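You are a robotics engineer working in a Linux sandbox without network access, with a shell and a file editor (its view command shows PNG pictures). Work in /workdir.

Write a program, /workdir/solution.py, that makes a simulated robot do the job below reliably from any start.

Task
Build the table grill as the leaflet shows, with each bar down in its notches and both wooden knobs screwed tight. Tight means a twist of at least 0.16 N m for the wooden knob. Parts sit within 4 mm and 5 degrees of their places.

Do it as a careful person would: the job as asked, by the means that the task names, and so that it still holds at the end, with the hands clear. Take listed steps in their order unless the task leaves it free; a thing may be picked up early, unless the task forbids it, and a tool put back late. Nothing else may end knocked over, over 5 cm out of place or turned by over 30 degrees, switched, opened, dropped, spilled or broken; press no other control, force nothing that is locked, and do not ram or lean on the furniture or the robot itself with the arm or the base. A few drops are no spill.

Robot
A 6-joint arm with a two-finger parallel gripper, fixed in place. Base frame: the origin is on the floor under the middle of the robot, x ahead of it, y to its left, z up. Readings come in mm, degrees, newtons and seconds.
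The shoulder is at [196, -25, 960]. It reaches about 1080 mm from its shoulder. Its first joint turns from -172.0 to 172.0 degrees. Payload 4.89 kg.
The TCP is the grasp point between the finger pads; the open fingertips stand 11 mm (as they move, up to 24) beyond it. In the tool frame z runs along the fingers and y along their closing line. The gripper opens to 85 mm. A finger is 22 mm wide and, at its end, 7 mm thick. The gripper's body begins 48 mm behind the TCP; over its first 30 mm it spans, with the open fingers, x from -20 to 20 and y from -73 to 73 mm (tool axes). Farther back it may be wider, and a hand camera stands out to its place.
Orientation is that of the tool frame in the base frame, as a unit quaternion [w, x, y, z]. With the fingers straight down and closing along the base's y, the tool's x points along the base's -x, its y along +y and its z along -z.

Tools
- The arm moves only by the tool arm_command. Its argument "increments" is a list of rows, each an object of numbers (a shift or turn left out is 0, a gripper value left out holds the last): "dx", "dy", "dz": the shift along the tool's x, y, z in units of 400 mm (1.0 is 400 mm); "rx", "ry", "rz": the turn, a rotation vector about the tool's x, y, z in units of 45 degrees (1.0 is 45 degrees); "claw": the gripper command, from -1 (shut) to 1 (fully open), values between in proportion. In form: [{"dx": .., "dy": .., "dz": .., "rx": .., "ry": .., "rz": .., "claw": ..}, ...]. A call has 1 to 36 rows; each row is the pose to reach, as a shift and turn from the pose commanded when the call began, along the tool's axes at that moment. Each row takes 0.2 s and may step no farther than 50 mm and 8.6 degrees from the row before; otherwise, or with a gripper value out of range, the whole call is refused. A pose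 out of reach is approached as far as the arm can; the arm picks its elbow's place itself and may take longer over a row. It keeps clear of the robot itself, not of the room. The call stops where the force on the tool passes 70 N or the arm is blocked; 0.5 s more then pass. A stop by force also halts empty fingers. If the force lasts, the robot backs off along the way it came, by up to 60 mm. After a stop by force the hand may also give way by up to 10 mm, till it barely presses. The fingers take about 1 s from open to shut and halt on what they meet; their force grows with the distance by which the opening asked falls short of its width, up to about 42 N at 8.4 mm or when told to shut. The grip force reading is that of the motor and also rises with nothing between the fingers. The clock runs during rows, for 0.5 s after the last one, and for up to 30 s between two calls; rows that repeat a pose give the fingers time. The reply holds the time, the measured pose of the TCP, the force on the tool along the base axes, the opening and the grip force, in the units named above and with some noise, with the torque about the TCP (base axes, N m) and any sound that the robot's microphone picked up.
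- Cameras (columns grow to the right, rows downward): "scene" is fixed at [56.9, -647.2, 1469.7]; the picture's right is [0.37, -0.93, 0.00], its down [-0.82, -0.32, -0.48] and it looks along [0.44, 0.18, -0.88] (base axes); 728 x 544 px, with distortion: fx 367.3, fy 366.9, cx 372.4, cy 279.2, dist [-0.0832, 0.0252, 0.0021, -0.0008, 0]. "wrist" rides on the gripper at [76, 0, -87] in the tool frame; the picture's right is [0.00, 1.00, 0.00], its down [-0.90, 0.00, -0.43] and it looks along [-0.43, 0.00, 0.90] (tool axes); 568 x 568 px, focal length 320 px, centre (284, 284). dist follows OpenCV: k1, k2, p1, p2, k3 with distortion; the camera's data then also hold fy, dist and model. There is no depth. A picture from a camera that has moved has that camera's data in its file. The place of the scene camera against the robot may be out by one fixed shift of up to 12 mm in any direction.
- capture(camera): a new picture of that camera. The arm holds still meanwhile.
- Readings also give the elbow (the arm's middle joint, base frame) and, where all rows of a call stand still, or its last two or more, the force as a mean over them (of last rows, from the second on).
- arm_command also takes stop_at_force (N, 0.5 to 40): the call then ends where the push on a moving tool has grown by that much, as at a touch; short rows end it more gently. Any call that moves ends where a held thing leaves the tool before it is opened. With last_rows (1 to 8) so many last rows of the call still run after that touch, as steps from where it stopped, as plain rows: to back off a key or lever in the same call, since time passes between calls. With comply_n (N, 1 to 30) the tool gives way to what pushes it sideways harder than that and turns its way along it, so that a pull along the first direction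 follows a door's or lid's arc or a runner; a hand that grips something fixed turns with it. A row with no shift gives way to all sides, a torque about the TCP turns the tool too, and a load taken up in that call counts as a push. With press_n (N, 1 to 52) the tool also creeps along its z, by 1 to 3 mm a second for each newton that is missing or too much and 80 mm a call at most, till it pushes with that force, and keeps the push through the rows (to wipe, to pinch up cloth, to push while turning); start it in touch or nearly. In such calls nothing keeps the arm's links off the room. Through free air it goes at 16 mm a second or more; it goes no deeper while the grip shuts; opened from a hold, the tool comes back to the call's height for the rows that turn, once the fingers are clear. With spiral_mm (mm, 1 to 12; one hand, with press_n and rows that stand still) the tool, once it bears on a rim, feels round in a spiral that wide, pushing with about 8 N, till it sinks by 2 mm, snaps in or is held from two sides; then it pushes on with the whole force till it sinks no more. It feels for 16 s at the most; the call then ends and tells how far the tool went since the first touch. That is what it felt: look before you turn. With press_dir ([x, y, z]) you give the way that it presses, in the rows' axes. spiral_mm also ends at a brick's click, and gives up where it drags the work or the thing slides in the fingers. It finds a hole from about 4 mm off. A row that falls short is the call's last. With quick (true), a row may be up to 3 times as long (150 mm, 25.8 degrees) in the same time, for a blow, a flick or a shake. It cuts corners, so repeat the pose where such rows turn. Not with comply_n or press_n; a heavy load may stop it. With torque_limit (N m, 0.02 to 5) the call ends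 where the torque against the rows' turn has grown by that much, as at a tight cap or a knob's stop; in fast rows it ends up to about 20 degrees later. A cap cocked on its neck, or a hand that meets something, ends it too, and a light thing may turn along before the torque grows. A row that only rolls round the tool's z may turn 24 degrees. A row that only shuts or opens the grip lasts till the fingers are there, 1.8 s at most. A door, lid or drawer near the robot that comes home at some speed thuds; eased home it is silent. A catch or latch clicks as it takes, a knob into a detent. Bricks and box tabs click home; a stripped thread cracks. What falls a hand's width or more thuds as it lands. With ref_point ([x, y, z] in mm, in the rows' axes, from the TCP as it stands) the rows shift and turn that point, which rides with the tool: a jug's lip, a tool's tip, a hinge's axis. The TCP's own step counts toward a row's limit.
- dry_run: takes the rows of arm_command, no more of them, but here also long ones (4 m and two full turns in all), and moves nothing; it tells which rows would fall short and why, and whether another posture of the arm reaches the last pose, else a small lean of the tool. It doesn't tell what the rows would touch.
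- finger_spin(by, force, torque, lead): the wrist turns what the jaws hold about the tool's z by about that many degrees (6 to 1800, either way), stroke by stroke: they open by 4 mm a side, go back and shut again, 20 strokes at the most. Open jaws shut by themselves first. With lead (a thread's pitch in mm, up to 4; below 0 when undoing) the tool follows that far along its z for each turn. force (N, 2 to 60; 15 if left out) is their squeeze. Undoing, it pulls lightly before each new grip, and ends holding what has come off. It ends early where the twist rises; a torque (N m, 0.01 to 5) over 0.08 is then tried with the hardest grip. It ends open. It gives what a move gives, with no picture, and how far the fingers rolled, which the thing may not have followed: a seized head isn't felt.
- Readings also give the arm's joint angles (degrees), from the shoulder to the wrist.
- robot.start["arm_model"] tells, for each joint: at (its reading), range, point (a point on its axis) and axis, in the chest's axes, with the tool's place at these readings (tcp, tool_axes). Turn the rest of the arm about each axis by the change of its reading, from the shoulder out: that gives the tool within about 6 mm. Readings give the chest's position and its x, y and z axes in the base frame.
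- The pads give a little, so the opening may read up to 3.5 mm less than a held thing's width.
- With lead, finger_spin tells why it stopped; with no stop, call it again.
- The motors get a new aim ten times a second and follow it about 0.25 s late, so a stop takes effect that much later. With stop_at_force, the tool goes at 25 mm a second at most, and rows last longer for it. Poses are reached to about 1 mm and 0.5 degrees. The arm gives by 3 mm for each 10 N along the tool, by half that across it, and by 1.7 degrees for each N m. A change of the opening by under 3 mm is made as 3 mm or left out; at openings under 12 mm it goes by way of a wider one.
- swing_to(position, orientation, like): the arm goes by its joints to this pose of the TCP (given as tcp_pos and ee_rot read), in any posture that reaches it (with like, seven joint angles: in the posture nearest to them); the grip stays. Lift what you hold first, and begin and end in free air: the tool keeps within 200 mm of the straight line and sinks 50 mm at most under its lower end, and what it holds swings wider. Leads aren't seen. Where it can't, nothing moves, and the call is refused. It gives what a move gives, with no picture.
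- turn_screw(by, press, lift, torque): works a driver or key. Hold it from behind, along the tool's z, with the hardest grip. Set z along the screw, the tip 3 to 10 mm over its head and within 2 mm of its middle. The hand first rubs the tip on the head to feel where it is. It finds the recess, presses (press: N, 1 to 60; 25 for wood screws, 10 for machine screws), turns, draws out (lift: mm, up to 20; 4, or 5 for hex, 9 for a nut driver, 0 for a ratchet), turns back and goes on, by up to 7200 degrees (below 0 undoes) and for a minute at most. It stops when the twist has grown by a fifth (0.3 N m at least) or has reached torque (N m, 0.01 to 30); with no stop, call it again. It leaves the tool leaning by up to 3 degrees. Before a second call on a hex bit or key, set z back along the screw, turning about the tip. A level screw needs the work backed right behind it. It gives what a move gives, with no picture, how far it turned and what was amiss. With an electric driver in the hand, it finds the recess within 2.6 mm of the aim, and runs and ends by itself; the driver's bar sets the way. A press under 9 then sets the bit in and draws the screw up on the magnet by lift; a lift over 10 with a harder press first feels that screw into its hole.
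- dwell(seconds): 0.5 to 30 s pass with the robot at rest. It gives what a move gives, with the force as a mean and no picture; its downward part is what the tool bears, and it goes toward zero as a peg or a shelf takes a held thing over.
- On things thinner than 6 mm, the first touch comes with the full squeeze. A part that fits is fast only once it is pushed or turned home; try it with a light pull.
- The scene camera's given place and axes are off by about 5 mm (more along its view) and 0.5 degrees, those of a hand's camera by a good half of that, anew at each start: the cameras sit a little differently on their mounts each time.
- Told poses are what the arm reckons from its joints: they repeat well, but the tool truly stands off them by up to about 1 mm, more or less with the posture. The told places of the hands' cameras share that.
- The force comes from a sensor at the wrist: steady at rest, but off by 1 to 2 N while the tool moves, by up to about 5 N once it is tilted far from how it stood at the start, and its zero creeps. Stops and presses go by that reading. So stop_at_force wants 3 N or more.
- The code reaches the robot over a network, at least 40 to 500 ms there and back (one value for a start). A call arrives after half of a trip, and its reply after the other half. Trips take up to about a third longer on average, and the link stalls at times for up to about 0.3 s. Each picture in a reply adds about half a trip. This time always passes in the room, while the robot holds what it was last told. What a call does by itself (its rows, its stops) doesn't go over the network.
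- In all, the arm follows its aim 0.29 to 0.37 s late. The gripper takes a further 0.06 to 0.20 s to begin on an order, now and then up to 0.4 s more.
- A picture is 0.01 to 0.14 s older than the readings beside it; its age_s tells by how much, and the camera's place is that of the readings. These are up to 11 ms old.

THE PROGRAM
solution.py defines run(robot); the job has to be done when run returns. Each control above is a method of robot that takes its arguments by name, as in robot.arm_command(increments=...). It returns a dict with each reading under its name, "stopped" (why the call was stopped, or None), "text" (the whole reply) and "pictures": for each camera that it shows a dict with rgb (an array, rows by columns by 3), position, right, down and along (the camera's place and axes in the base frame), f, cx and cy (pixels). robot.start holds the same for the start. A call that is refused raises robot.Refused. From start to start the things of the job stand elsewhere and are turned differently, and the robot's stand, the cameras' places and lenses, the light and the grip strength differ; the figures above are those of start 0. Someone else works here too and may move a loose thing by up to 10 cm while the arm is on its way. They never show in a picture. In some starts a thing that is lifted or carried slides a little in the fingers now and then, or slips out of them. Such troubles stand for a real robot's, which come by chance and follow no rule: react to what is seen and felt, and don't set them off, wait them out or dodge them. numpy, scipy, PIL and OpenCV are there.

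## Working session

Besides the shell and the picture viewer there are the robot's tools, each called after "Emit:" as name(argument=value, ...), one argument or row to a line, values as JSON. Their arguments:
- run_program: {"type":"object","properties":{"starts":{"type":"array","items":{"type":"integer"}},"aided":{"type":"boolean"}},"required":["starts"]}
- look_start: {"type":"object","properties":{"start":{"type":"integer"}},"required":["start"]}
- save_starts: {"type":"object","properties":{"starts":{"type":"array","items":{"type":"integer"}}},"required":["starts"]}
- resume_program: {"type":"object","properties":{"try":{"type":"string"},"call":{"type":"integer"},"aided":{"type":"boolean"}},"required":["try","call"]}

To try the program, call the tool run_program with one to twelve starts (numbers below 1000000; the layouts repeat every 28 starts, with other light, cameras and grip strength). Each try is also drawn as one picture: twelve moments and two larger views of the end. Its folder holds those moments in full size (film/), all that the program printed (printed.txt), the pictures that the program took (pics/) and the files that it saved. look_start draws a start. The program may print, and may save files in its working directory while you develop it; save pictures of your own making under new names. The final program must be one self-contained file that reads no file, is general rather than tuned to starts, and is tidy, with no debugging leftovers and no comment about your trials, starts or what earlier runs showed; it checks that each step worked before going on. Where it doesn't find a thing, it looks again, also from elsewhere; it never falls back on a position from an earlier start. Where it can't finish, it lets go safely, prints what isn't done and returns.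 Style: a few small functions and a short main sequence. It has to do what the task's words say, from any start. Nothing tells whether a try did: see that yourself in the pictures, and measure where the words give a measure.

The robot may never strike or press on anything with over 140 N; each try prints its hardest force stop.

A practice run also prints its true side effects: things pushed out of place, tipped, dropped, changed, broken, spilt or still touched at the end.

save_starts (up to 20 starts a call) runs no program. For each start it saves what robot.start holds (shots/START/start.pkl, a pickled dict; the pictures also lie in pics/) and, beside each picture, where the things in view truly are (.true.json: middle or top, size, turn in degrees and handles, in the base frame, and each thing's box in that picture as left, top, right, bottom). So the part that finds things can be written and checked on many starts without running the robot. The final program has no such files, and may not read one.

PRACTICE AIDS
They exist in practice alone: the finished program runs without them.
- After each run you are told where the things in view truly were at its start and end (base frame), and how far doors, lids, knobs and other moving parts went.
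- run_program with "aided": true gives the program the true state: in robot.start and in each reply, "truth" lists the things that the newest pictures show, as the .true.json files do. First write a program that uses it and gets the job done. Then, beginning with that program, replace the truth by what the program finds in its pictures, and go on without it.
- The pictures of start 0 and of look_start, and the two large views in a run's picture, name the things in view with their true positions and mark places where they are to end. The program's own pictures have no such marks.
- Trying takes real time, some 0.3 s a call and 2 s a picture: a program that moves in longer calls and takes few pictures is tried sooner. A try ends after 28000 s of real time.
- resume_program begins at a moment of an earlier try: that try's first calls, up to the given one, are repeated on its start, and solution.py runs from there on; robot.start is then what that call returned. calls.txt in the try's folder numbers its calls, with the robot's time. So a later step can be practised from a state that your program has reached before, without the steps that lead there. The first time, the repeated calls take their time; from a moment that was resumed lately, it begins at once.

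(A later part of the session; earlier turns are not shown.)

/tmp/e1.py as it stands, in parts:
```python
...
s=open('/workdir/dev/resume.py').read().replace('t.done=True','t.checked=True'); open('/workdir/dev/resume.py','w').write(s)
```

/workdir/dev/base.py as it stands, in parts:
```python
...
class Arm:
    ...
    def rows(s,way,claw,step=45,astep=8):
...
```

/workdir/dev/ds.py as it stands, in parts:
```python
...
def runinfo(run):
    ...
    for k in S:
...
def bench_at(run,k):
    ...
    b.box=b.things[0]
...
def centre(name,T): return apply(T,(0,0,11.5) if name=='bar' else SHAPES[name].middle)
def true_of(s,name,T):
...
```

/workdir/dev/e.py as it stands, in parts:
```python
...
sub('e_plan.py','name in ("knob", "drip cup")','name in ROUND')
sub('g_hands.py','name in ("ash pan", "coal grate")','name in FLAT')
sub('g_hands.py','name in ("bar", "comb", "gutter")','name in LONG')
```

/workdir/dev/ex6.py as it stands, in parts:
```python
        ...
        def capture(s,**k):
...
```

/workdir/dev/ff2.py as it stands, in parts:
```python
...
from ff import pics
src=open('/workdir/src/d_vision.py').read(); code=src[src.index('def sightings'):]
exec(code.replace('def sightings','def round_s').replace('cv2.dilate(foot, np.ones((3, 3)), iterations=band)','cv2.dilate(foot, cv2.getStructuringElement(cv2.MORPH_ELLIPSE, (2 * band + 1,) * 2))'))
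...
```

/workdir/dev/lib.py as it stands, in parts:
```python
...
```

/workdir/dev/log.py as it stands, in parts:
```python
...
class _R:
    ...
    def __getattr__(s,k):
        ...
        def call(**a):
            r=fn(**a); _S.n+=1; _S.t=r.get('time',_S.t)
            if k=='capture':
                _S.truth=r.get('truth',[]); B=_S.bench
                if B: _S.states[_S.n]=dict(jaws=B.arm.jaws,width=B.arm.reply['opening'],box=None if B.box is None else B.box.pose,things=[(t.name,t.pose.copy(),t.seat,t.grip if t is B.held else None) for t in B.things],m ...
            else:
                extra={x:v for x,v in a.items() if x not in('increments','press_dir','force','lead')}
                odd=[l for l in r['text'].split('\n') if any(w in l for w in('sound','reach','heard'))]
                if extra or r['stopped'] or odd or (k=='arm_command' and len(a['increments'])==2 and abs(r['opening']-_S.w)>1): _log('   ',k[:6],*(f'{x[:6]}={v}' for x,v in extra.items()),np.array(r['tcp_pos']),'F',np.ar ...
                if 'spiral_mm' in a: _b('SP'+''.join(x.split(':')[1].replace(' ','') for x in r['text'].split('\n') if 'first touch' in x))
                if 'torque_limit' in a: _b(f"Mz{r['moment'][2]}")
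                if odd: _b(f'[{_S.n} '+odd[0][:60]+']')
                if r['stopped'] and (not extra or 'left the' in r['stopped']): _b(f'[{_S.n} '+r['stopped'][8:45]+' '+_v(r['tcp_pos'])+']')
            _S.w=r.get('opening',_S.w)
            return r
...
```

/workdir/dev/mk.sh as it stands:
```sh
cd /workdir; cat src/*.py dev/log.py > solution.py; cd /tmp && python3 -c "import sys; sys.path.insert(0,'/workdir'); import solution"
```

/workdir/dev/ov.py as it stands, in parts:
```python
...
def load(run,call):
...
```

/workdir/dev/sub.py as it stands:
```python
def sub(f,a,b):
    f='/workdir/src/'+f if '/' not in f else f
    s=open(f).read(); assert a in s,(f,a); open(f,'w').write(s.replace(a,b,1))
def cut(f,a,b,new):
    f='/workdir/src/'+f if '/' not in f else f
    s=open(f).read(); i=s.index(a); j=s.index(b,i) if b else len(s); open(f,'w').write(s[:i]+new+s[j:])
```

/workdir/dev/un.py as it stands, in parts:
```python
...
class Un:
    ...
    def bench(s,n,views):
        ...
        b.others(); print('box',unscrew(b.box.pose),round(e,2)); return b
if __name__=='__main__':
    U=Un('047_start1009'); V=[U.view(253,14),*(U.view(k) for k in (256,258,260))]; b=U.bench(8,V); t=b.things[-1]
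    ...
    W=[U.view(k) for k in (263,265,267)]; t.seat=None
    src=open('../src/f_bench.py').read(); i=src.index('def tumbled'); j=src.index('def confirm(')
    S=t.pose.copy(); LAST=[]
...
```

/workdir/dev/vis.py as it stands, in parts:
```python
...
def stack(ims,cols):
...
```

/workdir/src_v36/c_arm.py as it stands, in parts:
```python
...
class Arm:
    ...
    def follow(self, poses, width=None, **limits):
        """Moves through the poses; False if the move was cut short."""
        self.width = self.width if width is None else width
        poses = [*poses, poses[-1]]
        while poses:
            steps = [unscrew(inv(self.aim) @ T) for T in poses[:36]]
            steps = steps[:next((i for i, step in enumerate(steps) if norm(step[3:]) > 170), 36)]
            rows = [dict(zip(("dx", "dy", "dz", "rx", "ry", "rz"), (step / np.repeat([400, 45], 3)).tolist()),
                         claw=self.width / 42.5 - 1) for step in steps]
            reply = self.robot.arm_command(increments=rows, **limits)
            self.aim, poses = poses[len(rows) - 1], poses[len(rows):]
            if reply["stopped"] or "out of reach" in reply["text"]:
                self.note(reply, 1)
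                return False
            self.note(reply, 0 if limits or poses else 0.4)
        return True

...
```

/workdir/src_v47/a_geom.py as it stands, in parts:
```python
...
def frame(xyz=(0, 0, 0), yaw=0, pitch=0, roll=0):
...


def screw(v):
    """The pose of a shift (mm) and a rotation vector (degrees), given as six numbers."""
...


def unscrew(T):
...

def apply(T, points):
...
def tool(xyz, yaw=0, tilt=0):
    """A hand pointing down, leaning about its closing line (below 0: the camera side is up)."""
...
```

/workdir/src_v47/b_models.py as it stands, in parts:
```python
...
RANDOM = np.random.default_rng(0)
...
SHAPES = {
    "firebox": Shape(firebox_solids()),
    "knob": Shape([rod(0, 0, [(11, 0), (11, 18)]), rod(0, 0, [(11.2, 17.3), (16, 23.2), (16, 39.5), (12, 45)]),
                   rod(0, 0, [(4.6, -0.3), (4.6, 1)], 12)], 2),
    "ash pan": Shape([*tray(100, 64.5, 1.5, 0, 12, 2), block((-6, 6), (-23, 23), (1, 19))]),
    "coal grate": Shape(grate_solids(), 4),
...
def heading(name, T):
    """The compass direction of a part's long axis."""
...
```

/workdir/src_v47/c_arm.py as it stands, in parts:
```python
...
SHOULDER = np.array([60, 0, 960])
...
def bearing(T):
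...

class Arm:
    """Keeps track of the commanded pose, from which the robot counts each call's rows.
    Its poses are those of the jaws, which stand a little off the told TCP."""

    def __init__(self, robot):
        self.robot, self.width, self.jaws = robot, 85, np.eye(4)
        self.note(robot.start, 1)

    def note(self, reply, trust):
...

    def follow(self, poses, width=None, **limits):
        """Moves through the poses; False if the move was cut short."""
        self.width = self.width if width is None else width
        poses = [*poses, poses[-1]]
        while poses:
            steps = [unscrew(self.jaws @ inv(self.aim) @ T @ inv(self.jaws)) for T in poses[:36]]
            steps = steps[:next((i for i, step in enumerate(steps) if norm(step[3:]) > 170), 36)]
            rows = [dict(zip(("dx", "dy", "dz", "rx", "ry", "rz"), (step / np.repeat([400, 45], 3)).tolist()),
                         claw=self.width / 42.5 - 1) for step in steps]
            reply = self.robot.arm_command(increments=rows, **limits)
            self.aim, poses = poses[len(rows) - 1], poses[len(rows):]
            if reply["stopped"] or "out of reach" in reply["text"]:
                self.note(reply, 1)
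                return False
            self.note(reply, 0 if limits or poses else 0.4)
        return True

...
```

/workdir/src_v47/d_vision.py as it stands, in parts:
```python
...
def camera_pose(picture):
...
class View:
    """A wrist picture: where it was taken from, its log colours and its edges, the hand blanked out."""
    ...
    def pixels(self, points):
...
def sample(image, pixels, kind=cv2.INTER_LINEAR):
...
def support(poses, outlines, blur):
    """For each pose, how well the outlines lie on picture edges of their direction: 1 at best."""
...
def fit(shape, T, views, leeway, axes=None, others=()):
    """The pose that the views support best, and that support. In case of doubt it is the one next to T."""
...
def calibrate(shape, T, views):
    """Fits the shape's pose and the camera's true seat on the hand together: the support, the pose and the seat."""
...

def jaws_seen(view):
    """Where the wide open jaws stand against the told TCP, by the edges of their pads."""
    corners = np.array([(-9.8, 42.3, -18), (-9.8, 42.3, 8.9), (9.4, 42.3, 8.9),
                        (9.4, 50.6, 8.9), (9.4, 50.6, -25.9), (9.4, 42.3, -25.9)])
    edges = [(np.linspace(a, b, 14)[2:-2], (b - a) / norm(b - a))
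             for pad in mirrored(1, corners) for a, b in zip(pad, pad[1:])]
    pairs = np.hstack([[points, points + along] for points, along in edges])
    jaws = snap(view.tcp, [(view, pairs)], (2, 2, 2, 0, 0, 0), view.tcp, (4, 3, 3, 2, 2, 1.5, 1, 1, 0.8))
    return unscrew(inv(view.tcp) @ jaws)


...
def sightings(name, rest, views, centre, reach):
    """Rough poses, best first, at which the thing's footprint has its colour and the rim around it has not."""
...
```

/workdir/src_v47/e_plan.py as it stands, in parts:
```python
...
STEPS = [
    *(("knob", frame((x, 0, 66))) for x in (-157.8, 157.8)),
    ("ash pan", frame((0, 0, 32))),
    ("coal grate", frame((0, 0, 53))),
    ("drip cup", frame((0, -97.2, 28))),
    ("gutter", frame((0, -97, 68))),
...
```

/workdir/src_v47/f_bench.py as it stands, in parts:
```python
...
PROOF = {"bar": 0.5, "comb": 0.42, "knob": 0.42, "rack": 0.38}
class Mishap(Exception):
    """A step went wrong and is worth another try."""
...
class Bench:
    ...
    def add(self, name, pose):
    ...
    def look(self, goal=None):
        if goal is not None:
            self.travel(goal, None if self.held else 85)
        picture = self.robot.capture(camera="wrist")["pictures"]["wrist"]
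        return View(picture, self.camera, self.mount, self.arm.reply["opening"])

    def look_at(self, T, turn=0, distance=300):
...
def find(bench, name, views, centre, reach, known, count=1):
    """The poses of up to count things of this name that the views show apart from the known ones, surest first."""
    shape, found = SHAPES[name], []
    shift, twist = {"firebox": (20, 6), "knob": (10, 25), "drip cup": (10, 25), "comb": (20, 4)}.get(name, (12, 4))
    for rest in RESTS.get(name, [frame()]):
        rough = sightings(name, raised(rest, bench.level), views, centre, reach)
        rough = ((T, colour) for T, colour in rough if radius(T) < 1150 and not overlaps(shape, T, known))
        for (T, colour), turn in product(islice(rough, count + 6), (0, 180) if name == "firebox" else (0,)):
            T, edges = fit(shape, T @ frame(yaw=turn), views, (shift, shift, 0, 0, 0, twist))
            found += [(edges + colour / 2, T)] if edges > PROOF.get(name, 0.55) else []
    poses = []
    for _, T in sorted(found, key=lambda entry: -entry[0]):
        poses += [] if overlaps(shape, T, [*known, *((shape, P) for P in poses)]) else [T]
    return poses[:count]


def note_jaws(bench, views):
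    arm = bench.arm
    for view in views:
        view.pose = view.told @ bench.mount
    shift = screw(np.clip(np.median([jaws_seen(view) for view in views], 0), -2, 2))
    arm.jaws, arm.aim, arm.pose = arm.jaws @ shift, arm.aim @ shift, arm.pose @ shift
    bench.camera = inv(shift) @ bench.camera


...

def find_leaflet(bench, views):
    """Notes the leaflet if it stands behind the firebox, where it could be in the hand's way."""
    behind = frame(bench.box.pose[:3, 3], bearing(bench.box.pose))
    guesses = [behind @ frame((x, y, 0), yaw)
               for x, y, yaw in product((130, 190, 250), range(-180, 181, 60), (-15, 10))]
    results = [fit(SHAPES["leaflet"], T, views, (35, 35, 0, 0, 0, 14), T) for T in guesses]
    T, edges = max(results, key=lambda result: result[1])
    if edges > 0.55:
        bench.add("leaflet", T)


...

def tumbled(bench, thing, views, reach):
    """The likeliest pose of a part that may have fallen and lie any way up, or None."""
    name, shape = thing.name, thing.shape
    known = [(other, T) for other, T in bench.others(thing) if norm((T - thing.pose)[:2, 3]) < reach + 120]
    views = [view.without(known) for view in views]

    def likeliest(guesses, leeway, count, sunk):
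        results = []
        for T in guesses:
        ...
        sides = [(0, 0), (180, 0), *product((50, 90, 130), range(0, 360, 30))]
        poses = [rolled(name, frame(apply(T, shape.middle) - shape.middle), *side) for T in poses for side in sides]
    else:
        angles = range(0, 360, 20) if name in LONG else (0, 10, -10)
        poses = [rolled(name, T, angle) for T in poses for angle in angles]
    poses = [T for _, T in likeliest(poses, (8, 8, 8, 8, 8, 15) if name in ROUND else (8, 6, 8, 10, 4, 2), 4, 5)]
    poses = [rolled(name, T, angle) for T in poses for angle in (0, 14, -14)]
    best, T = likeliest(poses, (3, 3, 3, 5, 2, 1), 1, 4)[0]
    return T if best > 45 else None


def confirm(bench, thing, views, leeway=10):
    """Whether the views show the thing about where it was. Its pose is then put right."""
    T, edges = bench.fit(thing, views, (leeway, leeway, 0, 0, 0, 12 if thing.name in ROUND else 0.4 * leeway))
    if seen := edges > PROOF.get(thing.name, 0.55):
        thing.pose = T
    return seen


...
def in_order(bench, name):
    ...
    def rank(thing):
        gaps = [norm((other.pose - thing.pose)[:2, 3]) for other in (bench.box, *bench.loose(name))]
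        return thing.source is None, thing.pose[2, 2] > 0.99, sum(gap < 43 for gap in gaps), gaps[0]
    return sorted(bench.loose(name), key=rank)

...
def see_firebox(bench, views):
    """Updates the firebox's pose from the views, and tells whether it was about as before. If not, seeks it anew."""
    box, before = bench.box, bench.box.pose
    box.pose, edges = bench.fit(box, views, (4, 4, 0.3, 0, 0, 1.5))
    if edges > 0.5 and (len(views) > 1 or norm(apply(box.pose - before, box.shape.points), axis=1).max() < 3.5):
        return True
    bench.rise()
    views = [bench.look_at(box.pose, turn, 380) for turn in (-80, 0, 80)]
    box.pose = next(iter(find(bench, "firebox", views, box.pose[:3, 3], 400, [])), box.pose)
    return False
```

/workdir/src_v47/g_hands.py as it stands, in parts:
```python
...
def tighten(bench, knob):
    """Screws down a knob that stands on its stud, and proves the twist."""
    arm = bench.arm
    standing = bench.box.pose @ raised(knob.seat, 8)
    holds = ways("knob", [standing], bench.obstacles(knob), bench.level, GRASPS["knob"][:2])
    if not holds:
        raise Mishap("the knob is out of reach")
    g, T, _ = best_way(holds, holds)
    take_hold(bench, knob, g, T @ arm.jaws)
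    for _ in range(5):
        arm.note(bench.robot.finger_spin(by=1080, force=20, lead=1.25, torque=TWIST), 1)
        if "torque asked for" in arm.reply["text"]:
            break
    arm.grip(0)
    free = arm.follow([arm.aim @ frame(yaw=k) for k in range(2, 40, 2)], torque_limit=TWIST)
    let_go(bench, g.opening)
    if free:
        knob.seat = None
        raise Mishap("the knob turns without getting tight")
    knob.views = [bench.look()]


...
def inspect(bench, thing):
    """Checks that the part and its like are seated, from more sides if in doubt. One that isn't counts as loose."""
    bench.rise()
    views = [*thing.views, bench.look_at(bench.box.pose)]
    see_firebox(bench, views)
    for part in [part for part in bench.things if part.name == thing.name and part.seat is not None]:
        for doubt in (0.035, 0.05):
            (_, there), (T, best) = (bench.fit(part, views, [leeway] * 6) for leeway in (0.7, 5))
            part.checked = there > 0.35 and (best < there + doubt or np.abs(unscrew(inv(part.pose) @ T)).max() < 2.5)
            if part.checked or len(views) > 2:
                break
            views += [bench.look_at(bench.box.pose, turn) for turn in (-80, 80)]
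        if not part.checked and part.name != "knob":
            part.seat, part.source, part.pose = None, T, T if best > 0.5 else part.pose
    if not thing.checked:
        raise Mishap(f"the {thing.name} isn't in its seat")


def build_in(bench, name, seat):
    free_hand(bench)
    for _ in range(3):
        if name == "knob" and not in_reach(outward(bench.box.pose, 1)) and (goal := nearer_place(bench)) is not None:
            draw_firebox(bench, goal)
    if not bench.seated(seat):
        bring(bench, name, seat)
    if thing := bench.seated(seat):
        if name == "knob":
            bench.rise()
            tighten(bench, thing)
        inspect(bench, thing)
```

```bash
cd /workdir && export OMP_NUM_THREADS=1 OPENBLAS_NUM_THREADS=1; cat > /tmp/m3.py <<'EOF'
import sys; sys.path.insert(0,'/workdir/dev')
from ds import *
np.set_printoptions(precision=2)
for run in ('046_start96','041_start49','046_start67','042_start53','041_start43','046_start93'):
    S,F,L=runinfo(run); s=S[max(S)]
    print(run,'told cam',(s['jaws']@s['camera'])[:3,3],'jaws',s['jaws'][:3,3],'mount',unscrew(s['mount']))
    for l in L:
        if l[2:5]==['in','hand','true']:
            k=int(l[0]); s=S[k]; h=[t for t in s['things'] if t[3] is not None]
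            if k not in F or h[0][0]=='knob': continue
            H=camera_pose(json.load(open(F[k])))@inv(s['camera']); P=inv(s['box'])@H@h[0][3]
            seat=min((S_ for n,S_ in STEPS if n==h[0][0]),key=lambda S_:norm((S_-P)[:2,3]))
            e=s['box'][:3,:3]@((P-seat)[:3,3]*(1,1,0))
            if run=='046_start96' or h[0][0]!='bar': print('   ',k,h[0][0],'base',e[:2],'hand',(e@H[:3,:3])[:2],'grip',h[0][3][:3,3])
EOF
python3 /tmp/m3.py
```

```text
046_start96 told cam [ 75.57   1.05 -87.35] jaws [-1.03  1.32  0.78] mount [-1.    3.25  1.82 -0.11  0.11  0.11]
    110 ash pan base [0.44 0.19] hand [-0.45  0.17] grip [ 0.07 -0.   27.9 ]
    129 coal grate base [ 0.13 -0.17] hand [-0.11 -0.17] grip [ 3.61 -0.   33.97]
    148 drip cup base [-0.24 -0.48] hand [ 0.26 -0.47] grip [ 1.01  0.   35.11]
    168 gutter base [1.62 0.7 ] hand [-0.62 -1.66] grip [ 0.23  0.   27.69]
    190 comb base [2.45 0.15] hand [-0.03 -2.46] grip [ 0.27  0.   49.51]
    212 comb base [2.53 0.44] hand [-0.32 -2.55] grip [ 0.14  0.   50.14]
    242 comb base [2.05 0.38] hand [-0.29 -2.07] grip [-0.68  0.   50.31]
    274 bar base [ 0.16 -0.72] hand [-0.12 -0.73] grip [78.77 -0.   31.76]
    304 bar base [-0.04 -0.24] hand [ 0.05 -0.23] grip [ 0.25 -0.   32.04]
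    334 bar base [-0.66 -0.39] hand [ 0.68 -0.36] grip [-0.15 -0.   31.88]
    364 bar base [ 0.54 -0.21] hand [-0.53 -0.23] grip [ 0.2  -0.   31.74]
    394 bar base [ 0.61 -0.21] hand [-0.6  -0.24] grip [ 0.39 -0.   32.1 ]
    413 bar base [ 0.33 -0.03] hand [-0.33 -0.05] grip [ 0.21 -0.   31.94]
041_start49 told cam [ 77.18  -0.55 -87.25] jaws [ 0.63 -0.63  0.63] mount [ 1.93 -1.91  2.37  0.06  0.09 -0.07]
    106 ash pan base [-0.2  -0.26] hand [ 0.2  -0.26] grip [ 0.22 -0.   28.47]
    125 coal grate base [-0.    0.17] hand [0.01 0.17] grip [ 3.13 -0.   33.97]
    144 drip cup base [-0.57  0.01] hand [ 0.57 -0.  ] grip [ 0.15  0.   34.68]
    164 gutter base [-1.81  0.04] hand [-0.01  1.81] grip [-0.36  0.   27.84]
    185 comb base [-2.3   0.56] hand [-0.51  2.31] grip [-0.07  0.   49.95]
    206 comb base [-1.97 -0.23] hand [0.26 1.96] grip [-0.01  0.   50.19]
046_start67 told cam [ 77.48  -0.8  -87.65] jaws [ 1.4  -1.08  0.56] mount [-2.28 -0.76 -1.26  0.07 -0.36  0.02]
    145 ash pan base [0.62 0.3 ] hand [-0.62  0.3 ] grip [-0.07 -0.   27.88]
    164 coal grate base [-1.52  0.66] hand [-0.64  1.51] grip [ 3.41  0.   32.5 ]
    185 drip cup base [0.45 0.02] hand [-0.45  0.02] grip [-0.08  0.   35.1 ]
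    205 gutter base [-1.92 -0.48] hand [0.47 1.92] grip [-0.39  0.   27.55]
    226 comb base [-1.8 -0.6] hand [0.58 1.81] grip [-0.44  0.   50.1 ]
    247 comb base [-1.48  0.01] hand [-0.02  1.48] grip [ 0.32  0.   50.06]
042_start53 told cam [ 75.5  -0.1 -87.5] jaws [-0.7  -0.23 -0.2 ] mount [-1.93 -2.79 -2.66 -0.03 -0.03  0.07]
    114 ash pan base [0.   0.34] hand [-0.02  0.34] grip [ 0.18 -0.   28.12]
    133 coal grate base [ 1.03 -0.47] hand [-0.99 -0.53] grip [ 1.58 -0.   32.36]
    152 drip cup base [ 0.38 -0.66] hand [-0.34 -0.68] grip [-0.5   0.   35.24]
    197 gutter base [ 1.23 -1.23] hand [ 1.3  -1.15] grip [25.18  0.   27.67]
    216 comb base [ 1.75 -1.13] hand [ 1.23 -1.68] grip [-0.62  0.   50.02]
    235 comb base [ 1.55 -0.35] hand [ 0.44 -1.52] grip [-0.11  0.   49.92]
041_start43 told cam [ 77.3  -0.3 -87.4] jaws [ 1.18 -0.1   0.19] mount [-1.76 -2.64  3.58 -0.37  0.13 -0.06]
    125 ash pan base [0.11 0.23] hand [-0.11  0.23] grip [ 0.11 -0.   28.11]
    146 coal grate base [ 0.18 -0.26] hand [-0.17 -0.27] grip [-0.47 -0.   30.29]
    165 drip cup base [ 0.86 -0.05] hand [-0.86 -0.07] grip [ 0.5   0.   34.89]
    184 gutter base [ 0.04 -1.34] hand [-1.34  0.  ] grip [ 0.26  0.   28.29]
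    203 comb base [-0.38 -0.96] hand [-0.94 -0.41] grip [ 0.24  0.   50.29]
    225 comb base [-0.25 -0.89] hand [-0.89 -0.27] grip [ 0.28  0.   49.91]
046_start93 told cam [ 76.68  -1.08 -87.44] jaws [ 0.62 -1.07 -0.48] mount [-1.4   2.28 -0.07 -0.1   0.08  0.61]
    126 ash pan base [-0.75 -0.28] hand [ 0.71 -0.37] grip [ 0.23 -0.   28.26]
    145 coal grate base [ 0.67 -0.28] hand [-0.61 -0.2 ] grip [ 6.45  0.   34.79]
    164 drip cup base [ 0.75 -0.65] hand [-0.82 -0.56] grip [ 0.5   0.   35.74]
    183 gutter base [-1.1  -1.42] hand [1.54 0.93] grip [ 0.04  0.   26.74]
    205 comb base [-0.59 -1.65] hand [1.71 0.38] grip [-0.23  0.   50.22]
    226 comb base [-0.94 -0.21] hand [0.32 0.91] grip [-0.08  0.   50.28]
```

```bash
cd /workdir && python3 - <<'EOF'
import sys; sys.path.insert(0,'dev')
from sub import *
cut('c_arm.py','class Arm:','    def follow(','''def told_pose(reply):
    w, x, y, z = reply["ee_rot"]
    return screw([*reply["tcp_pos"], *Rotation.from_quat([x, y, z, w]).as_rotvec(degrees=True)])


class Arm:
    """Keeps track of the commanded pose, from which the robot counts each call's rows.
    Its poses are shifted to agree with the camera's told place, from which all parts are measured."""

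    def __init__(self, robot):
        self.robot, self.width, self.offset = robot, 85, np.eye(4)
        self.note(robot.start, 1)

    def note(self, reply, trust):
        self.reply, self.pose = reply, self.offset @ told_pose(reply)
        self.aim = self.pose if trust == 1 else self.aim @ screw(trust * unscrew(inv(self.aim) @ self.pose))

    def agree(self, reply, T):
        """Takes the place of T to be the one that the reply tells."""
        shift = frame((T - self.offset @ told_pose(reply))[:3, 3])
        self.offset, self.pose, self.aim = shift @ self.offset, shift @ self.pose, shift @ self.aim

''')
sub('c_arm.py','unscrew(self.jaws @ inv(self.aim) @ T @ inv(self.jaws))','unscrew(inv(self.aim) @ T)')
sub('f_bench.py','''        picture = self.robot.capture(camera="wrist")["pictures"]["wrist"]
        return View(picture, self.camera, self.mount, self.arm.reply["opening"])
''','''        reply = self.robot.capture(camera="wrist")
        view = View(reply["pictures"]["wrist"], self.camera, self.mount, self.arm.reply["opening"])
        self.arm.agree(reply, view.tcp)
        return view
''')
sub('g_hands.py','T @ arm.jaws','T')
cut('f_bench.py','def note_jaws','def find_leaflet','''def firebox_poses(bench, views, centre):
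    """The firebox's rough pose near centre, either way round, each with its support. Edges settle its heading."""
    shape = SHAPES["firebox"]
    spot = next((T for T, _ in sightings("firebox", frame((0, 0, bench.level)), views, centre, 400)), frame(centre))
    results = [fit(shape, spot @ frame(yaw=yaw), views, (30, 30, 0, 0, 0, 8)) for yaw in range(0, 180, 12)]
    T, _ = max(results, key=lambda result: result[1])
    return [fit(shape, T @ frame(yaw=yaw), views, (6, 6, 0, 0, 0, 3)) for yaw in (0, 180)]


def find_firebox(bench):
    """Finds the firebox, and from all round it the table's height and the true seats of the camera and the jaws."""
    for turn in (0, -30, 30):
        ahead = frame((*SHOULDER[:2], bench.level), turn)
        views = [bench.look(ahead @ tool((560, 0, 380), 0, 20))]
        seen = sightings("firebox", frame((0, 0, bench.level)), views, apply(ahead, (800, 0, 0)), 600)
        T, colour = next(iter(seen), (None, 0))
        if colour > 0.3:
            views += [bench.look(frame(T[:3, 3], bearing(T)) @ tool(*pose)) for pose in (
                ((-20, -30, 270), 90, 0), ((-130, 0, 210), 0, 22),
                ((-20, 30, 270), -90, 0), ((-90, 110, 230), -120, -25))]
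            results = [calibrate(SHAPES["firebox"], P, views) for P, _ in firebox_poses(bench, views, T[:3, 3])]
            edges, T, mount = max(results, key=lambda result: result[0])
            if edges > 0.55:
                bench.box, bench.mount, bench.level = bench.add("firebox", T), mount, T[2, 3]
                jaws = np.median([jaws_seen(view, mount) for view in views], 0)
                bench.camera = screw(-np.clip(jaws, -2.5, 2.5)) @ bench.camera
                return
    raise Mishap("the firebox wasn't found")


''')
sub('d_vision.py','''def jaws_seen(view):
    """Where the wide open jaws stand against the told TCP, by the edges of their pads."""
''','''def jaws_seen(view, mount):
    """Where the wide open jaws stand against the view's TCP, by the edges of their pads."""
    view.pose = view.told @ mount
''')
sub('f_bench.py','''    box.pose = next(iter(find(bench, "firebox", views, box.pose[:3, 3], 400, [])), box.pose)
''','''    T, edges = max(firebox_poses(bench, views, box.pose[:3, 3]), key=lambda result: result[1])
    if edges > 0.5:
        box.pose = T
''')
sub('f_bench.py','''{"firebox": (20, 6), "knob"''','''{"knob"''')
sub('f_bench.py','''        for (T, colour), turn in product(islice(rough, count + 6), (0, 180) if name == "firebox" else (0,)):
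            T, edges = fit(shape, T @ frame(yaw=turn), views,''','''        for T, colour in islice(rough, count + 6):
            T, edges = fit(shape, T, views,''')
sub('g_hands.py','''            part.seat, part.source, part.pose = None, T, T if best > 0.5 else part.pose
''','''            seen = best > PROOF.get(part.name, 0.55) + 0.03
            part.seat, part.pose, part.source = (None, T, None) if seen else (None, part.pose, T)
''')
sub('f_bench.py','''        return thing.source is None, thing.pose[2, 2] > 0.99, sum(gap < 43 for gap in gaps), gaps[0]
''','''        untouched = thing.source is None and gaps[0] > 110
        return untouched, thing.pose[2, 2] > 0.99, sum(gap < 43 for gap in gaps), gaps[0]
''')
sub('/workdir/dev/log.py','jaws=B.arm.jaws','offset=B.arm.offset')
EOF
grep -n "jaws" src/*.py | grep -v '"' ; grep -n 'source' src/*.py | cut -c1-170
```

```text
src/d_vision.py:191:def jaws_seen(view, mount):
src/d_vision.py:199:    jaws = snap(view.tcp, [(view, pairs)], (2, 2, 2, 0, 0, 0), view.tcp, (4, 3, 3, 2, 2, 1.5, 1, 1, 0.8))
src/d_vision.py:200:    return unscrew(inv(view.tcp) @ jaws)
src/e_plan.py:73:    # A comb that lies flat is taken by its edges and laid over a rim, where the wide open jaws can scoop it up.
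src/f_bench.py:154:                jaws = np.median([jaws_seen(view, mount) for view in views], 0)
src/f_bench.py:155:                bench.camera = screw(-np.clip(jaws, -2.5, 2.5)) @ bench.camera
src/f_bench.py:21:        self.seat = self.grasp = self.grip = self.source = None
src/f_bench.py:262:        if thing.source is None and confirm(bench, thing, thing.views):
src/f_bench.py:265:        thing.source = before
src/f_bench.py:272:            thing.source = None
src/f_bench.py:291:        untouched = thing.source is None and gaps[0] > 110
src/g_hands.py:32:    thing.source, thing.missed = thing.pose, [*thing.missed, g.spot]
src/g_hands.py:38:    bench.held, thing.grasp, thing.source, thing.missed = thing, g, pose, []
src/g_hands.py:45:    gaps = thing.shape.distance(apply(inv(thing.source), points))
src/g_hands.py:49:        way = [shift @ thing.source for shift in line(*shifts, 4)]
src/g_hands.py:80:    sideways = 8 * norm(np.cross(held[2, :3], thing.source[2, :3]))
src/g_hands.py:127:        thing.source = bench.box.pose @ seat
src/g_hands.py:139:    thing.pose = thing.source = place
src/g_hands.py:147:        thing.pose[2, 3], bench.held = thing.source[2, 3], None
src/g_hands.py:148:        if norm((thing.pose - thing.source)[:2, 3]) < 30:
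src/g_hands.py:149:            thing.pose = thing.source
src/g_hands.py:152:        set_down(bench, thing.source)
src/g_hands.py:232:            shift = frame((*(place - bar.source)[:2, 3], 0))
src/g_hands.py:238:            bar.pose, bar.source = place, None if kept else place
src/g_hands.py:285:            thing.pose = thing.source = shift @ thing.pose
src/g_hands.py:389:            part.seat, part.pose, part.source = (None, T, None) if seen else (None, part.pose, T)
```

```bash
cd /workdir && export OMP_NUM_THREADS=1 OPENBLAS_NUM_THREADS=1; cat > dev/reg.py <<'EOF'
# regression of tumbled on recorded three-view sights: python3 dev/reg.py out.pkl
from ds import *
import lib
def cases():
    out=[]
    for f in sorted(glob.glob('runs/0[34]*/states.pkl')):
        run=f.split('/')[1]
        if int(run[:3])<33: continue
        try: S,F,L=runinfo(run)
        except Exception: continue
        name=None; seek=False
        for l in L:
            if l[2:3]==['build_in']: name=' '.join(l[3:]); seek=False
            if l[2:3]==['seek']: seek=True
            if l[2:3]==['tumbled'] and not seek and int(l[0]) in S and any(k>int(l[0]) for k in S): out.append((run,int(l[0]),name,' '.join(l[3:])))
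    return out
def job(c):
    run,last,name,old=c; S,F,_=runinfo(run); ks=[k for k in S if k<=last][-3:]; nxt=min(k for k in S if k>last)
    if not all(k in F for k in ks): return None
    b=bench_at(run,ks[-1]); b2=bench_at(run,nxt); V=[view(run,k) for k in ks]; cen=apply(V[1].pose,(0,0,300))
    L=[i for i,t in enumerate(b.things) if t.name==name and t.seat is None]
    if not L: return None
    i=min(L,key=lambda i:norm((b.things[i].pose[:3,3]-cen)[:2])); t=b.things[i]
    for o,o2 in zip(b.things,b2.things):
        if o is not t: o.pose=o2.pose
    lib.RANDOM.bit_generator.state=np.random.default_rng(1).bit_generator.state
    T=tumbled(b,t,V,330); best=LAST[0]
    tr=[x for k in ks for x in S[k]['truth']]; tt=true_of(dict(truth=tr),name,LAST[1])
    e=norm(np.array(tt['centre'])-centre(name,LAST[1])) if tt else 999
    dt=abs(tt['tilt']-np.degrees(np.arccos(LAST[1][2,2]*.9999))) if tt else 999
    return run,last,name,best,e,dt
src=open('src/f_bench.py').read(); i=src.index('def tumbled'); j=src.index('def confirm(')
LAST=[]; exec(src[i:j].replace("    return T if best >","    LAST[:]=best,T\n    return T if best >"))
if __name__=='__main__':
    from multiprocessing import Pool
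    C=cases(); from collections import Counter; print(len(C),Counter(c[2] for c in C),flush=True)
    if len(sys.argv)>1:
        keep=[]; n=Counter()
        for c in C[::-1]:
            n[c[2]]+=1
            if n[c[2]]<=(45 if c[2]=='comb' else 14): keep.append(c)
        pickle.dump([r for r in Pool(2).map(job,keep,1) if r],open(sys.argv[1],'wb'))
EOF
python3 dev/reg.py
```

```text
173 Counter({'comb': 72, 'knob': 35, 'gutter': 26, 'bar': 13, 'coal grate': 11, 'drip cup': 10, 'ash pan': 6})
```

```bash
cd /workdir && export OMP_NUM_THREADS=1 OPENBLAS_NUM_THREADS=1; python3 - <<'EOF'
import sys; sys.path.insert(0,'dev')
from sub import *
sub('/workdir/dev/reg.py',"LAST=[]; exec(","""import os; PE=float(os.environ.get('PE',.35))
def evidence(T, outlines):
    total = 0
    for view, (points, ahead) in outlines:
        u = view.pixels(apply(T, points))
        steps = (ahead - points) / np.exp(-cdist(u, u, "sqeuclidean") / 8).sum(1)[:, None] ** 0.7
        share = support(T[None], [(view, np.stack([points, points + steps]))], 0)[0]
        total += (share - np.where(sample(view.edges, u[None])[0].any(1), 0.35, PE)) @ norm(steps, axis=1)
    return total
LAST=[]; exec(""")
EOF
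sh dev/mk.sh; rm -rf /tmp/w && mkdir /tmp/w; (PE=0.35 nice python3 dev/reg.py /tmp/w/base.pkl; PE=0.05 nice python3 dev/reg.py /tmp/w/v1.pkl) > /tmp/w/out.txt 2>&1 &
sleep 5; echo started
```

```text
started
```

Emit:
run_program(
  starts=[1006,1009,96,49],
  aided=true,
)

```text
start 1006: the program crashed; ended at 2 s after 2 calls; force stops 0; side effects: none; picture: runs/048_start1006/film.png
truly, at the start (base frame, mm): grill firebox middle [912.0, 175.0, 793.0], turned 91.0 degrees; ash pan middle [676.0, 412.0, 759.0], turned 76.0 degrees; coal grate middle [913.0, 549.0, 760.0], turned 145.0 degrees; notched comb middle [653.0, 115.0, 781.0], turned -74.0 degrees; notched comb middle [689.0, 125.0, 781.0], turned -74.0 degrees; grill bar middle [839.0, -100.0, 791.0], turned -79.0 degrees; grill bar middle [847.0, -138.0, 791.0], turned -79.0 degrees; grill bar middle [854.0, -175.0, 791.0], turned -79.0 degrees; grill bar middle [861.0, -212.0, 791.0], turned -79.0 degrees; grill bar middle [868.0, -250.0, 791.0], turned -79.0 degrees; grill bar middle [875.0, -287.0, 791.0], turned -79.0 degrees; drip cup middle [696.0, -140.0, 765.0], turned 106.0 degrees; fat gutter middle [615.0, -208.0, 759.0], turned -90.0 degrees; wooden knob middle [769.0, 18.0, 766.0], turned -81.0 degrees; wooden knob middle [691.0, -261.0, 766.0], turned 21.0 degrees; comb stand middle [671.0, 120.0, 758.0], turned -74.0 degrees
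truly, at the end (base frame, mm): grill firebox middle [912.0, 175.0, 793.0], turned 91.0 degrees; ash pan middle [676.0, 412.0, 759.0], turned 76.0 degrees; coal grate middle [913.0, 549.0, 760.0], turned 145.0 degrees; notched comb middle [653.0, 115.0, 781.0], turned -74.0 degrees; notched comb middle [689.0, 125.0, 781.0], turned -74.0 degrees; grill bar middle [839.0, -100.0, 791.0], turned -79.0 degrees; grill bar middle [847.0, -138.0, 791.0], turned -79.0 degrees; grill bar middle [854.0, -175.0, 791.0], turned -79.0 degrees; grill bar middle [861.0, -212.0, 791.0], turned -79.0 degrees; grill bar middle [868.0, -250.0, 791.0], turned -79.0 degrees; grill bar middle [875.0, -287.0, 791.0], turned -79.0 degrees; drip cup middle [696.0, -140.0, 765.0], turned 106.0 degrees; fat gutter middle [615.0, -208.0, 759.0], turned -90.0 degrees; wooden knob middle [769.0, 18.0, 766.0], turned -81.0 degrees; wooden knob middle [691.0, -261.0, 766.0], turned 21.0 degrees; comb stand middle [671.0, 120.0, 758.0], turned -74.0 degrees
Traceback (most recent call last):
  File "solution.py", line 1645, in run
    try: _run(_R(robot))
         ~~~~^^^^^^^^^^^
  File "solution.py", line 1531, in run
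    if attempt(get_bearings, bench) or attempt(get_bearings, bench):
       ~~~~~~~^^^^^^^^^^^^^^^^^^^^^
  File "solution.py", line 1650, in attempt
    n=_S.n; ok=_at(action,bench,*d)
               ~~~^^^^^^^^^^^^^^^^^
  File "solution.py", line 1518, in attempt
    action(bench, *details)
    ~~~~~~^^^^^^^^^^^^^^^^^
  File "solution.py", line 1510, in get_bearings
    find_firebox(bench)
    ~~~~~~~~~~~~^^^^^^^
  File "solution.py", line 1588, in w
    try: r=fn(*a,**k)
           ~~^^^^^^^^
  File "solution.py", line 927, in find_firebox
    views = [bench.look(ahead @ tool((560, 0, 380), 0, 20))]
             ~~~~~~~~~~^^^^^^^^^^^^^^^^^^^^^^^^^^^^^^^^^^^^
  File "solution.py", line 880, in look
    self.arm.agree(reply, view.tcp)
    ~~~~~~~~~~~~~~^^^^^^^^^^^^^^^^^
  File "solution.py", line 311, in agree
    shift = frame((T - self.offset @ told_pose(reply))[:3, 3])
                                     ~~~~~~~~~^^^^^^^
  File "solution.py", line 293, in told_pose
    w, x, y, z = reply["ee_rot"]
                 ~~~~~^^^^^^^^^^
KeyError: 'ee_rot'

start 1009: the program crashed; ended at 4 s after 2 calls; force stops 0; side effects: none; picture: runs/048_start1009/film.png
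truly, at the start (base frame, mm): grill firebox middle [877.0, 42.0, 793.0], turned 84.0 degrees; ash pan middle [736.0, 490.0, 759.0], turned 63.0 degrees; coal grate middle [1000.0, 471.0, 760.0], turned -143.0 degrees; notched comb middle [652.0, 114.0, 781.0], turned -88.0 degrees; notched comb middle [690.0, 115.0, 781.0], turned -88.0 degrees; grill bar middle [880.0, -195.0, 791.0], turned -93.0 degrees; grill bar middle [878.0, -233.0, 791.0], turned -93.0 degrees; grill bar middle [876.0, -271.0, 791.0], turned -93.0 degrees; grill bar middle [874.0, -309.0, 791.0], turned -93.0 degrees; grill bar middle [872.0, -347.0, 791.0], turned -93.0 degrees; grill bar middle [870.0, -385.0, 791.0], turned -93.0 degrees; drip cup middle [741.0, -229.0, 765.0], turned -104.0 degrees; fat gutter middle [659.0, -217.0, 759.0], turned 88.0 degrees; wooden knob middle [796.0, -458.0, 766.0], turned -7.0 degrees; wooden knob middle [713.0, -394.0, 766.0], turned -172.0 degrees
truly, at the end (base frame, mm): grill firebox middle [877.0, 42.0, 793.0], turned 84.0 degrees; ash pan middle [736.0, 490.0, 759.0], turned 63.0 degrees; coal grate middle [1000.0, 471.0, 760.0], turned -143.0 degrees; notched comb middle [652.0, 114.0, 781.0], turned -88.0 degrees; notched comb middle [690.0, 115.0, 781.0], turned -88.0 degrees; grill bar middle [880.0, -195.0, 791.0], turned -93.0 degrees; grill bar middle [878.0, -233.0, 791.0], turned -93.0 degrees; grill bar middle [876.0, -271.0, 791.0], turned -93.0 degrees; grill bar middle [874.0, -309.0, 791.0], turned -93.0 degrees; grill bar middle [872.0, -347.0, 791.0], turned -93.0 degrees; grill bar middle [870.0, -385.0, 791.0], turned -93.0 degrees; drip cup middle [741.0, -229.0, 765.0], turned -104.0 degrees; fat gutter middle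 [659.0, -217.0, 759.0], turned 88.0 degrees; wooden knob middle [796.0, -458.0, 766.0], turned -7.0 degrees; wooden knob middle [713.0, -394.0, 766.0], turned -172.0 degrees; comb stand middle [671.0, 114.0, 758.0], turned -88.0 degrees
Traceback (most recent call last):
  File "solution.py", line 1645, in run
    try: _run(_R(robot))
         ~~~~^^^^^^^^^^^
  File "solution.py", line 1531, in run
    if attempt(get_bearings, bench) or attempt(get_bearings, bench):
       ~~~~~~~^^^^^^^^^^^^^^^^^^^^^
  File "solution.py", line 1650, in attempt
    n=_S.n; ok=_at(action,bench,*d)
               ~~~^^^^^^^^^^^^^^^^^
  File "solution.py", line 1518, in attempt
    action(bench, *details)
    ~~~~~~^^^^^^^^^^^^^^^^^
  File "solution.py", line 1510, in get_bearings
    find_firebox(bench)
    ~~~~~~~~~~~~^^^^^^^
  File "solution.py", line 1588, in w
    try: r=fn(*a,**k)
           ~~^^^^^^^^
  File "solution.py", line 927, in find_firebox
    views = [bench.look(ahead @ tool((560, 0, 380), 0, 20))]
             ~~~~~~~~~~^^^^^^^^^^^^^^^^^^^^^^^^^^^^^^^^^^^^
  File "solution.py", line 880, in look
    self.arm.agree(reply, view.tcp)
    ~~~~~~~~~~~~~~^^^^^^^^^^^^^^^^^
  File "solution.py", line 311, in agree
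    shift = frame((T - self.offset @ told_pose(reply))[:3, 3])
                                     ~~~~~~~~~^^^^^^^
  File "solution.py", line 293, in told_pose
    w, x, y, z = reply["ee_rot"]
                 ~~~~~^^^^^^^^^^
KeyError: 'ee_rot'

start 96: the program crashed; ended at 3 s after 2 calls; force stops 0; side effects: none; picture: runs/048_start96/film.png
truly, at the start (base frame, mm): grill firebox middle [715.0, 209.0, 793.0], turned -87.0 degrees; ash pan middle [603.0, 598.0, 759.0], turned 102.0 degrees; coal grate middle [864.0, 537.0, 760.0], turned 157.0 degrees; notched comb middle [522.0, 154.0, 781.0], turned -87.0 degrees; notched comb middle [560.0, 155.0, 781.0], turned -87.0 degrees; grill bar middle [840.0, -72.0, 791.0], turned -94.0 degrees; grill bar middle [837.0, -110.0, 791.0], turned -94.0 degrees; grill bar middle [834.0, -148.0, 791.0], turned -94.0 degrees; grill bar middle [831.0, -186.0, 791.0], turned -94.0 degrees; grill bar middle [829.0, -224.0, 791.0], turned -94.0 degrees; grill bar middle [826.0, -262.0, 791.0], turned -94.0 degrees; drip cup middle [863.0, 119.0, 765.0], turned 139.0 degrees; fat gutter middle [527.0, -126.0, 759.0], turned -83.0 degrees; wooden knob middle [683.0, -105.0, 766.0], turned -37.0 degrees; wooden knob middle [654.0, -226.0, 766.0], turned -126.0 degrees
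truly, at the end (base frame, mm): grill firebox middle [715.0, 209.0, 793.0], turned -87.0 degrees; ash pan middle [603.0, 598.0, 759.0], turned 102.0 degrees; coal grate middle [864.0, 537.0, 760.0], turned 157.0 degrees; notched comb middle [522.0, 154.0, 781.0], turned -87.0 degrees; notched comb middle [560.0, 155.0, 781.0], turned -87.0 degrees; grill bar middle [840.0, -72.0, 791.0], turned -94.0 degrees; grill bar middle [837.0, -110.0, 791.0], turned -94.0 degrees; grill bar middle [834.0, -148.0, 791.0], turned -94.0 degrees; grill bar middle [831.0, -186.0, 791.0], turned -94.0 degrees; grill bar middle [829.0, -224.0, 791.0], turned -94.0 degrees; grill bar middle [826.0, -262.0, 791.0], turned -94.0 degrees; drip cup middle [863.0, 119.0, 765.0], turned 139.0 degrees; fat gutter middle [527.0, -126.0, 759.0], turned -83.0 degrees; wooden knob middle [683.0, -105.0, 766.0], turned -37.0 degrees; wooden knob middle [654.0, -226.0, 766.0], turned -126.0 degrees; comb stand middle [541.0, 154.0, 758.0], turned -87.0 degrees
Traceback (most recent call last):
  File "solution.py", line 1645, in run
    try: _run(_R(robot))
         ~~~~^^^^^^^^^^^
  File "solution.py", line 1531, in run
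    if attempt(get_bearings, bench) or attempt(get_bearings, bench):
       ~~~~~~~^^^^^^^^^^^^^^^^^^^^^
  File "solution.py", line 1650, in attempt
    n=_S.n; ok=_at(action,bench,*d)
               ~~~^^^^^^^^^^^^^^^^^
  File "solution.py", line 1518, in attempt
    action(bench, *details)
    ~~~~~~^^^^^^^^^^^^^^^^^
  File "solution.py", line 1510, in get_bearings
    find_firebox(bench)
    ~~~~~~~~~~~~^^^^^^^
  File "solution.py", line 1588, in w
    try: r=fn(*a,**k)
           ~~^^^^^^^^
  File "solution.py", line 927, in find_firebox
    views = [bench.look(ahead @ tool((560, 0, 380), 0, 20))]
             ~~~~~~~~~~^^^^^^^^^^^^^^^^^^^^^^^^^^^^^^^^^^^^
  File "solution.py", line 880, in look
    self.arm.agree(reply, view.tcp)
    ~~~~~~~~~~~~~~^^^^^^^^^^^^^^^^^
  File "solution.py", line 311, in agree
    shift = frame((T - self.offset @ told_pose(reply))[:3, 3])
                                     ~~~~~~~~~^^^^^^^
  File "solution.py", line 293, in told_pose
    w, x, y, z = reply["ee_rot"]
                 ~~~~~^^^^^^^^^^
KeyError: 'ee_rot'

start 49: the program crashed; ended at 4 s after 2 calls; force stops 0; side effects: none; picture: runs/048_start49/film.png
truly, at the start (base frame, mm): grill firebox middle [728.0, 243.0, 793.0], turned -91.0 degrees; ash pan middle [620.0, 626.0, 759.0], turned 72.0 degrees; coal grate middle [883.0, 573.0, 760.0], turned -58.0 degrees; notched comb middle [543.0, 308.0, 781.0], turned -95.0 degrees; notched comb middle [581.0, 304.0, 781.0], turned -95.0 degrees; grill bar middle [833.0, -65.0, 791.0], turned -111.0 degrees; grill bar middle [819.0, -101.0, 791.0], turned -111.0 degrees; grill bar middle [806.0, -136.0, 791.0], turned -111.0 degrees; grill bar middle [792.0, -172.0, 791.0], turned -111.0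 degrees; grill bar middle [778.0, -207.0, 791.0], turned -111.0 degrees; grill bar middle [765.0, -243.0, 791.0], turned -111.0 degrees; drip cup middle [860.0, 33.0, 765.0], turned -88.0 degrees; fat gutter middle [535.0, -127.0, 759.0], turned -92.0 degrees; wooden knob middle [597.0, -111.0, 766.0], turned -23.0 degrees; wooden knob middle [629.0, -202.0, 766.0], turned -51.0 degrees; comb stand middle [562.0, 306.0, 758.0], turned -95.0 degrees
truly, at the end (base frame, mm): grill firebox middle [728.0, 243.0, 793.0], turned -91.0 degrees; ash pan middle [620.0, 626.0, 759.0], turned 72.0 degrees; coal grate middle [883.0, 573.0, 760.0], turned -58.0 degrees; notched comb middle [543.0, 308.0, 781.0], turned -95.0 degrees; notched comb middle [581.0, 304.0, 781.0], turned -95.0 degrees; grill bar middle [833.0, -65.0, 791.0], turned -111.0 degrees; grill bar middle [819.0, -101.0, 791.0], turned -111.0 degrees; grill bar middle [806.0, -136.0, 791.0], turned -111.0 degrees; grill bar middle [792.0, -172.0, 791.0], turned -111.0 degrees; grill bar middle [778.0, -207.0, 791.0], turned -111.0 degrees; grill bar middle [765.0, -243.0, 791.0], turned -111.0 degrees; drip cup middle [860.0, 33.0, 765.0], turned -88.0 degrees; fat gutter middle [535.0, -127.0, 759.0], turned -92.0 degrees; wooden knob middle [597.0, -111.0, 766.0], turned -23.0 degrees; wooden knob middle [629.0, -202.0, 766.0], turned -51.0 degrees; bar rack middle [799.0, -154.0, 775.0], turned -111.0 degrees
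Traceback (most recent call last):
  File "solution.py", line 1645, in run
    try: _run(_R(robot))
         ~~~~^^^^^^^^^^^
  File "solution.py", line 1531, in run
    if attempt(get_bearings, bench) or attempt(get_bearings, bench):
       ~~~~~~~^^^^^^^^^^^^^^^^^^^^^
  File "solution.py", line 1650, in attempt
    n=_S.n; ok=_at(action,bench,*d)
               ~~~^^^^^^^^^^^^^^^^^
  File "solution.py", line 1518, in attempt
    action(bench, *details)
    ~~~~~~^^^^^^^^^^^^^^^^^
  File "solution.py", line 1510, in get_bearings
    find_firebox(bench)
    ~~~~~~~~~~~~^^^^^^^
  File "solution.py", line 1588, in w
    try: r=fn(*a,**k)
           ~~^^^^^^^^
  File "solution.py", line 927, in find_firebox
    views = [bench.look(ahead @ tool((560, 0, 380), 0, 20))]
             ~~~~~~~~~~^^^^^^^^^^^^^^^^^^^^^^^^^^^^^^^^^^^^
  File "solution.py", line 880, in look
    self.arm.agree(reply, view.tcp)
    ~~~~~~~~~~~~~~^^^^^^^^^^^^^^^^^
  File "solution.py", line 311, in agree
    shift = frame((T - self.offset @ told_pose(reply))[:3, 3])
                                     ~~~~~~~~~^^^^^^^
  File "solution.py", line 293, in told_pose
    w, x, y, z = reply["ee_rot"]
                 ~~~~~^^^^^^^^^^
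KeyError: 'ee_rot'
```

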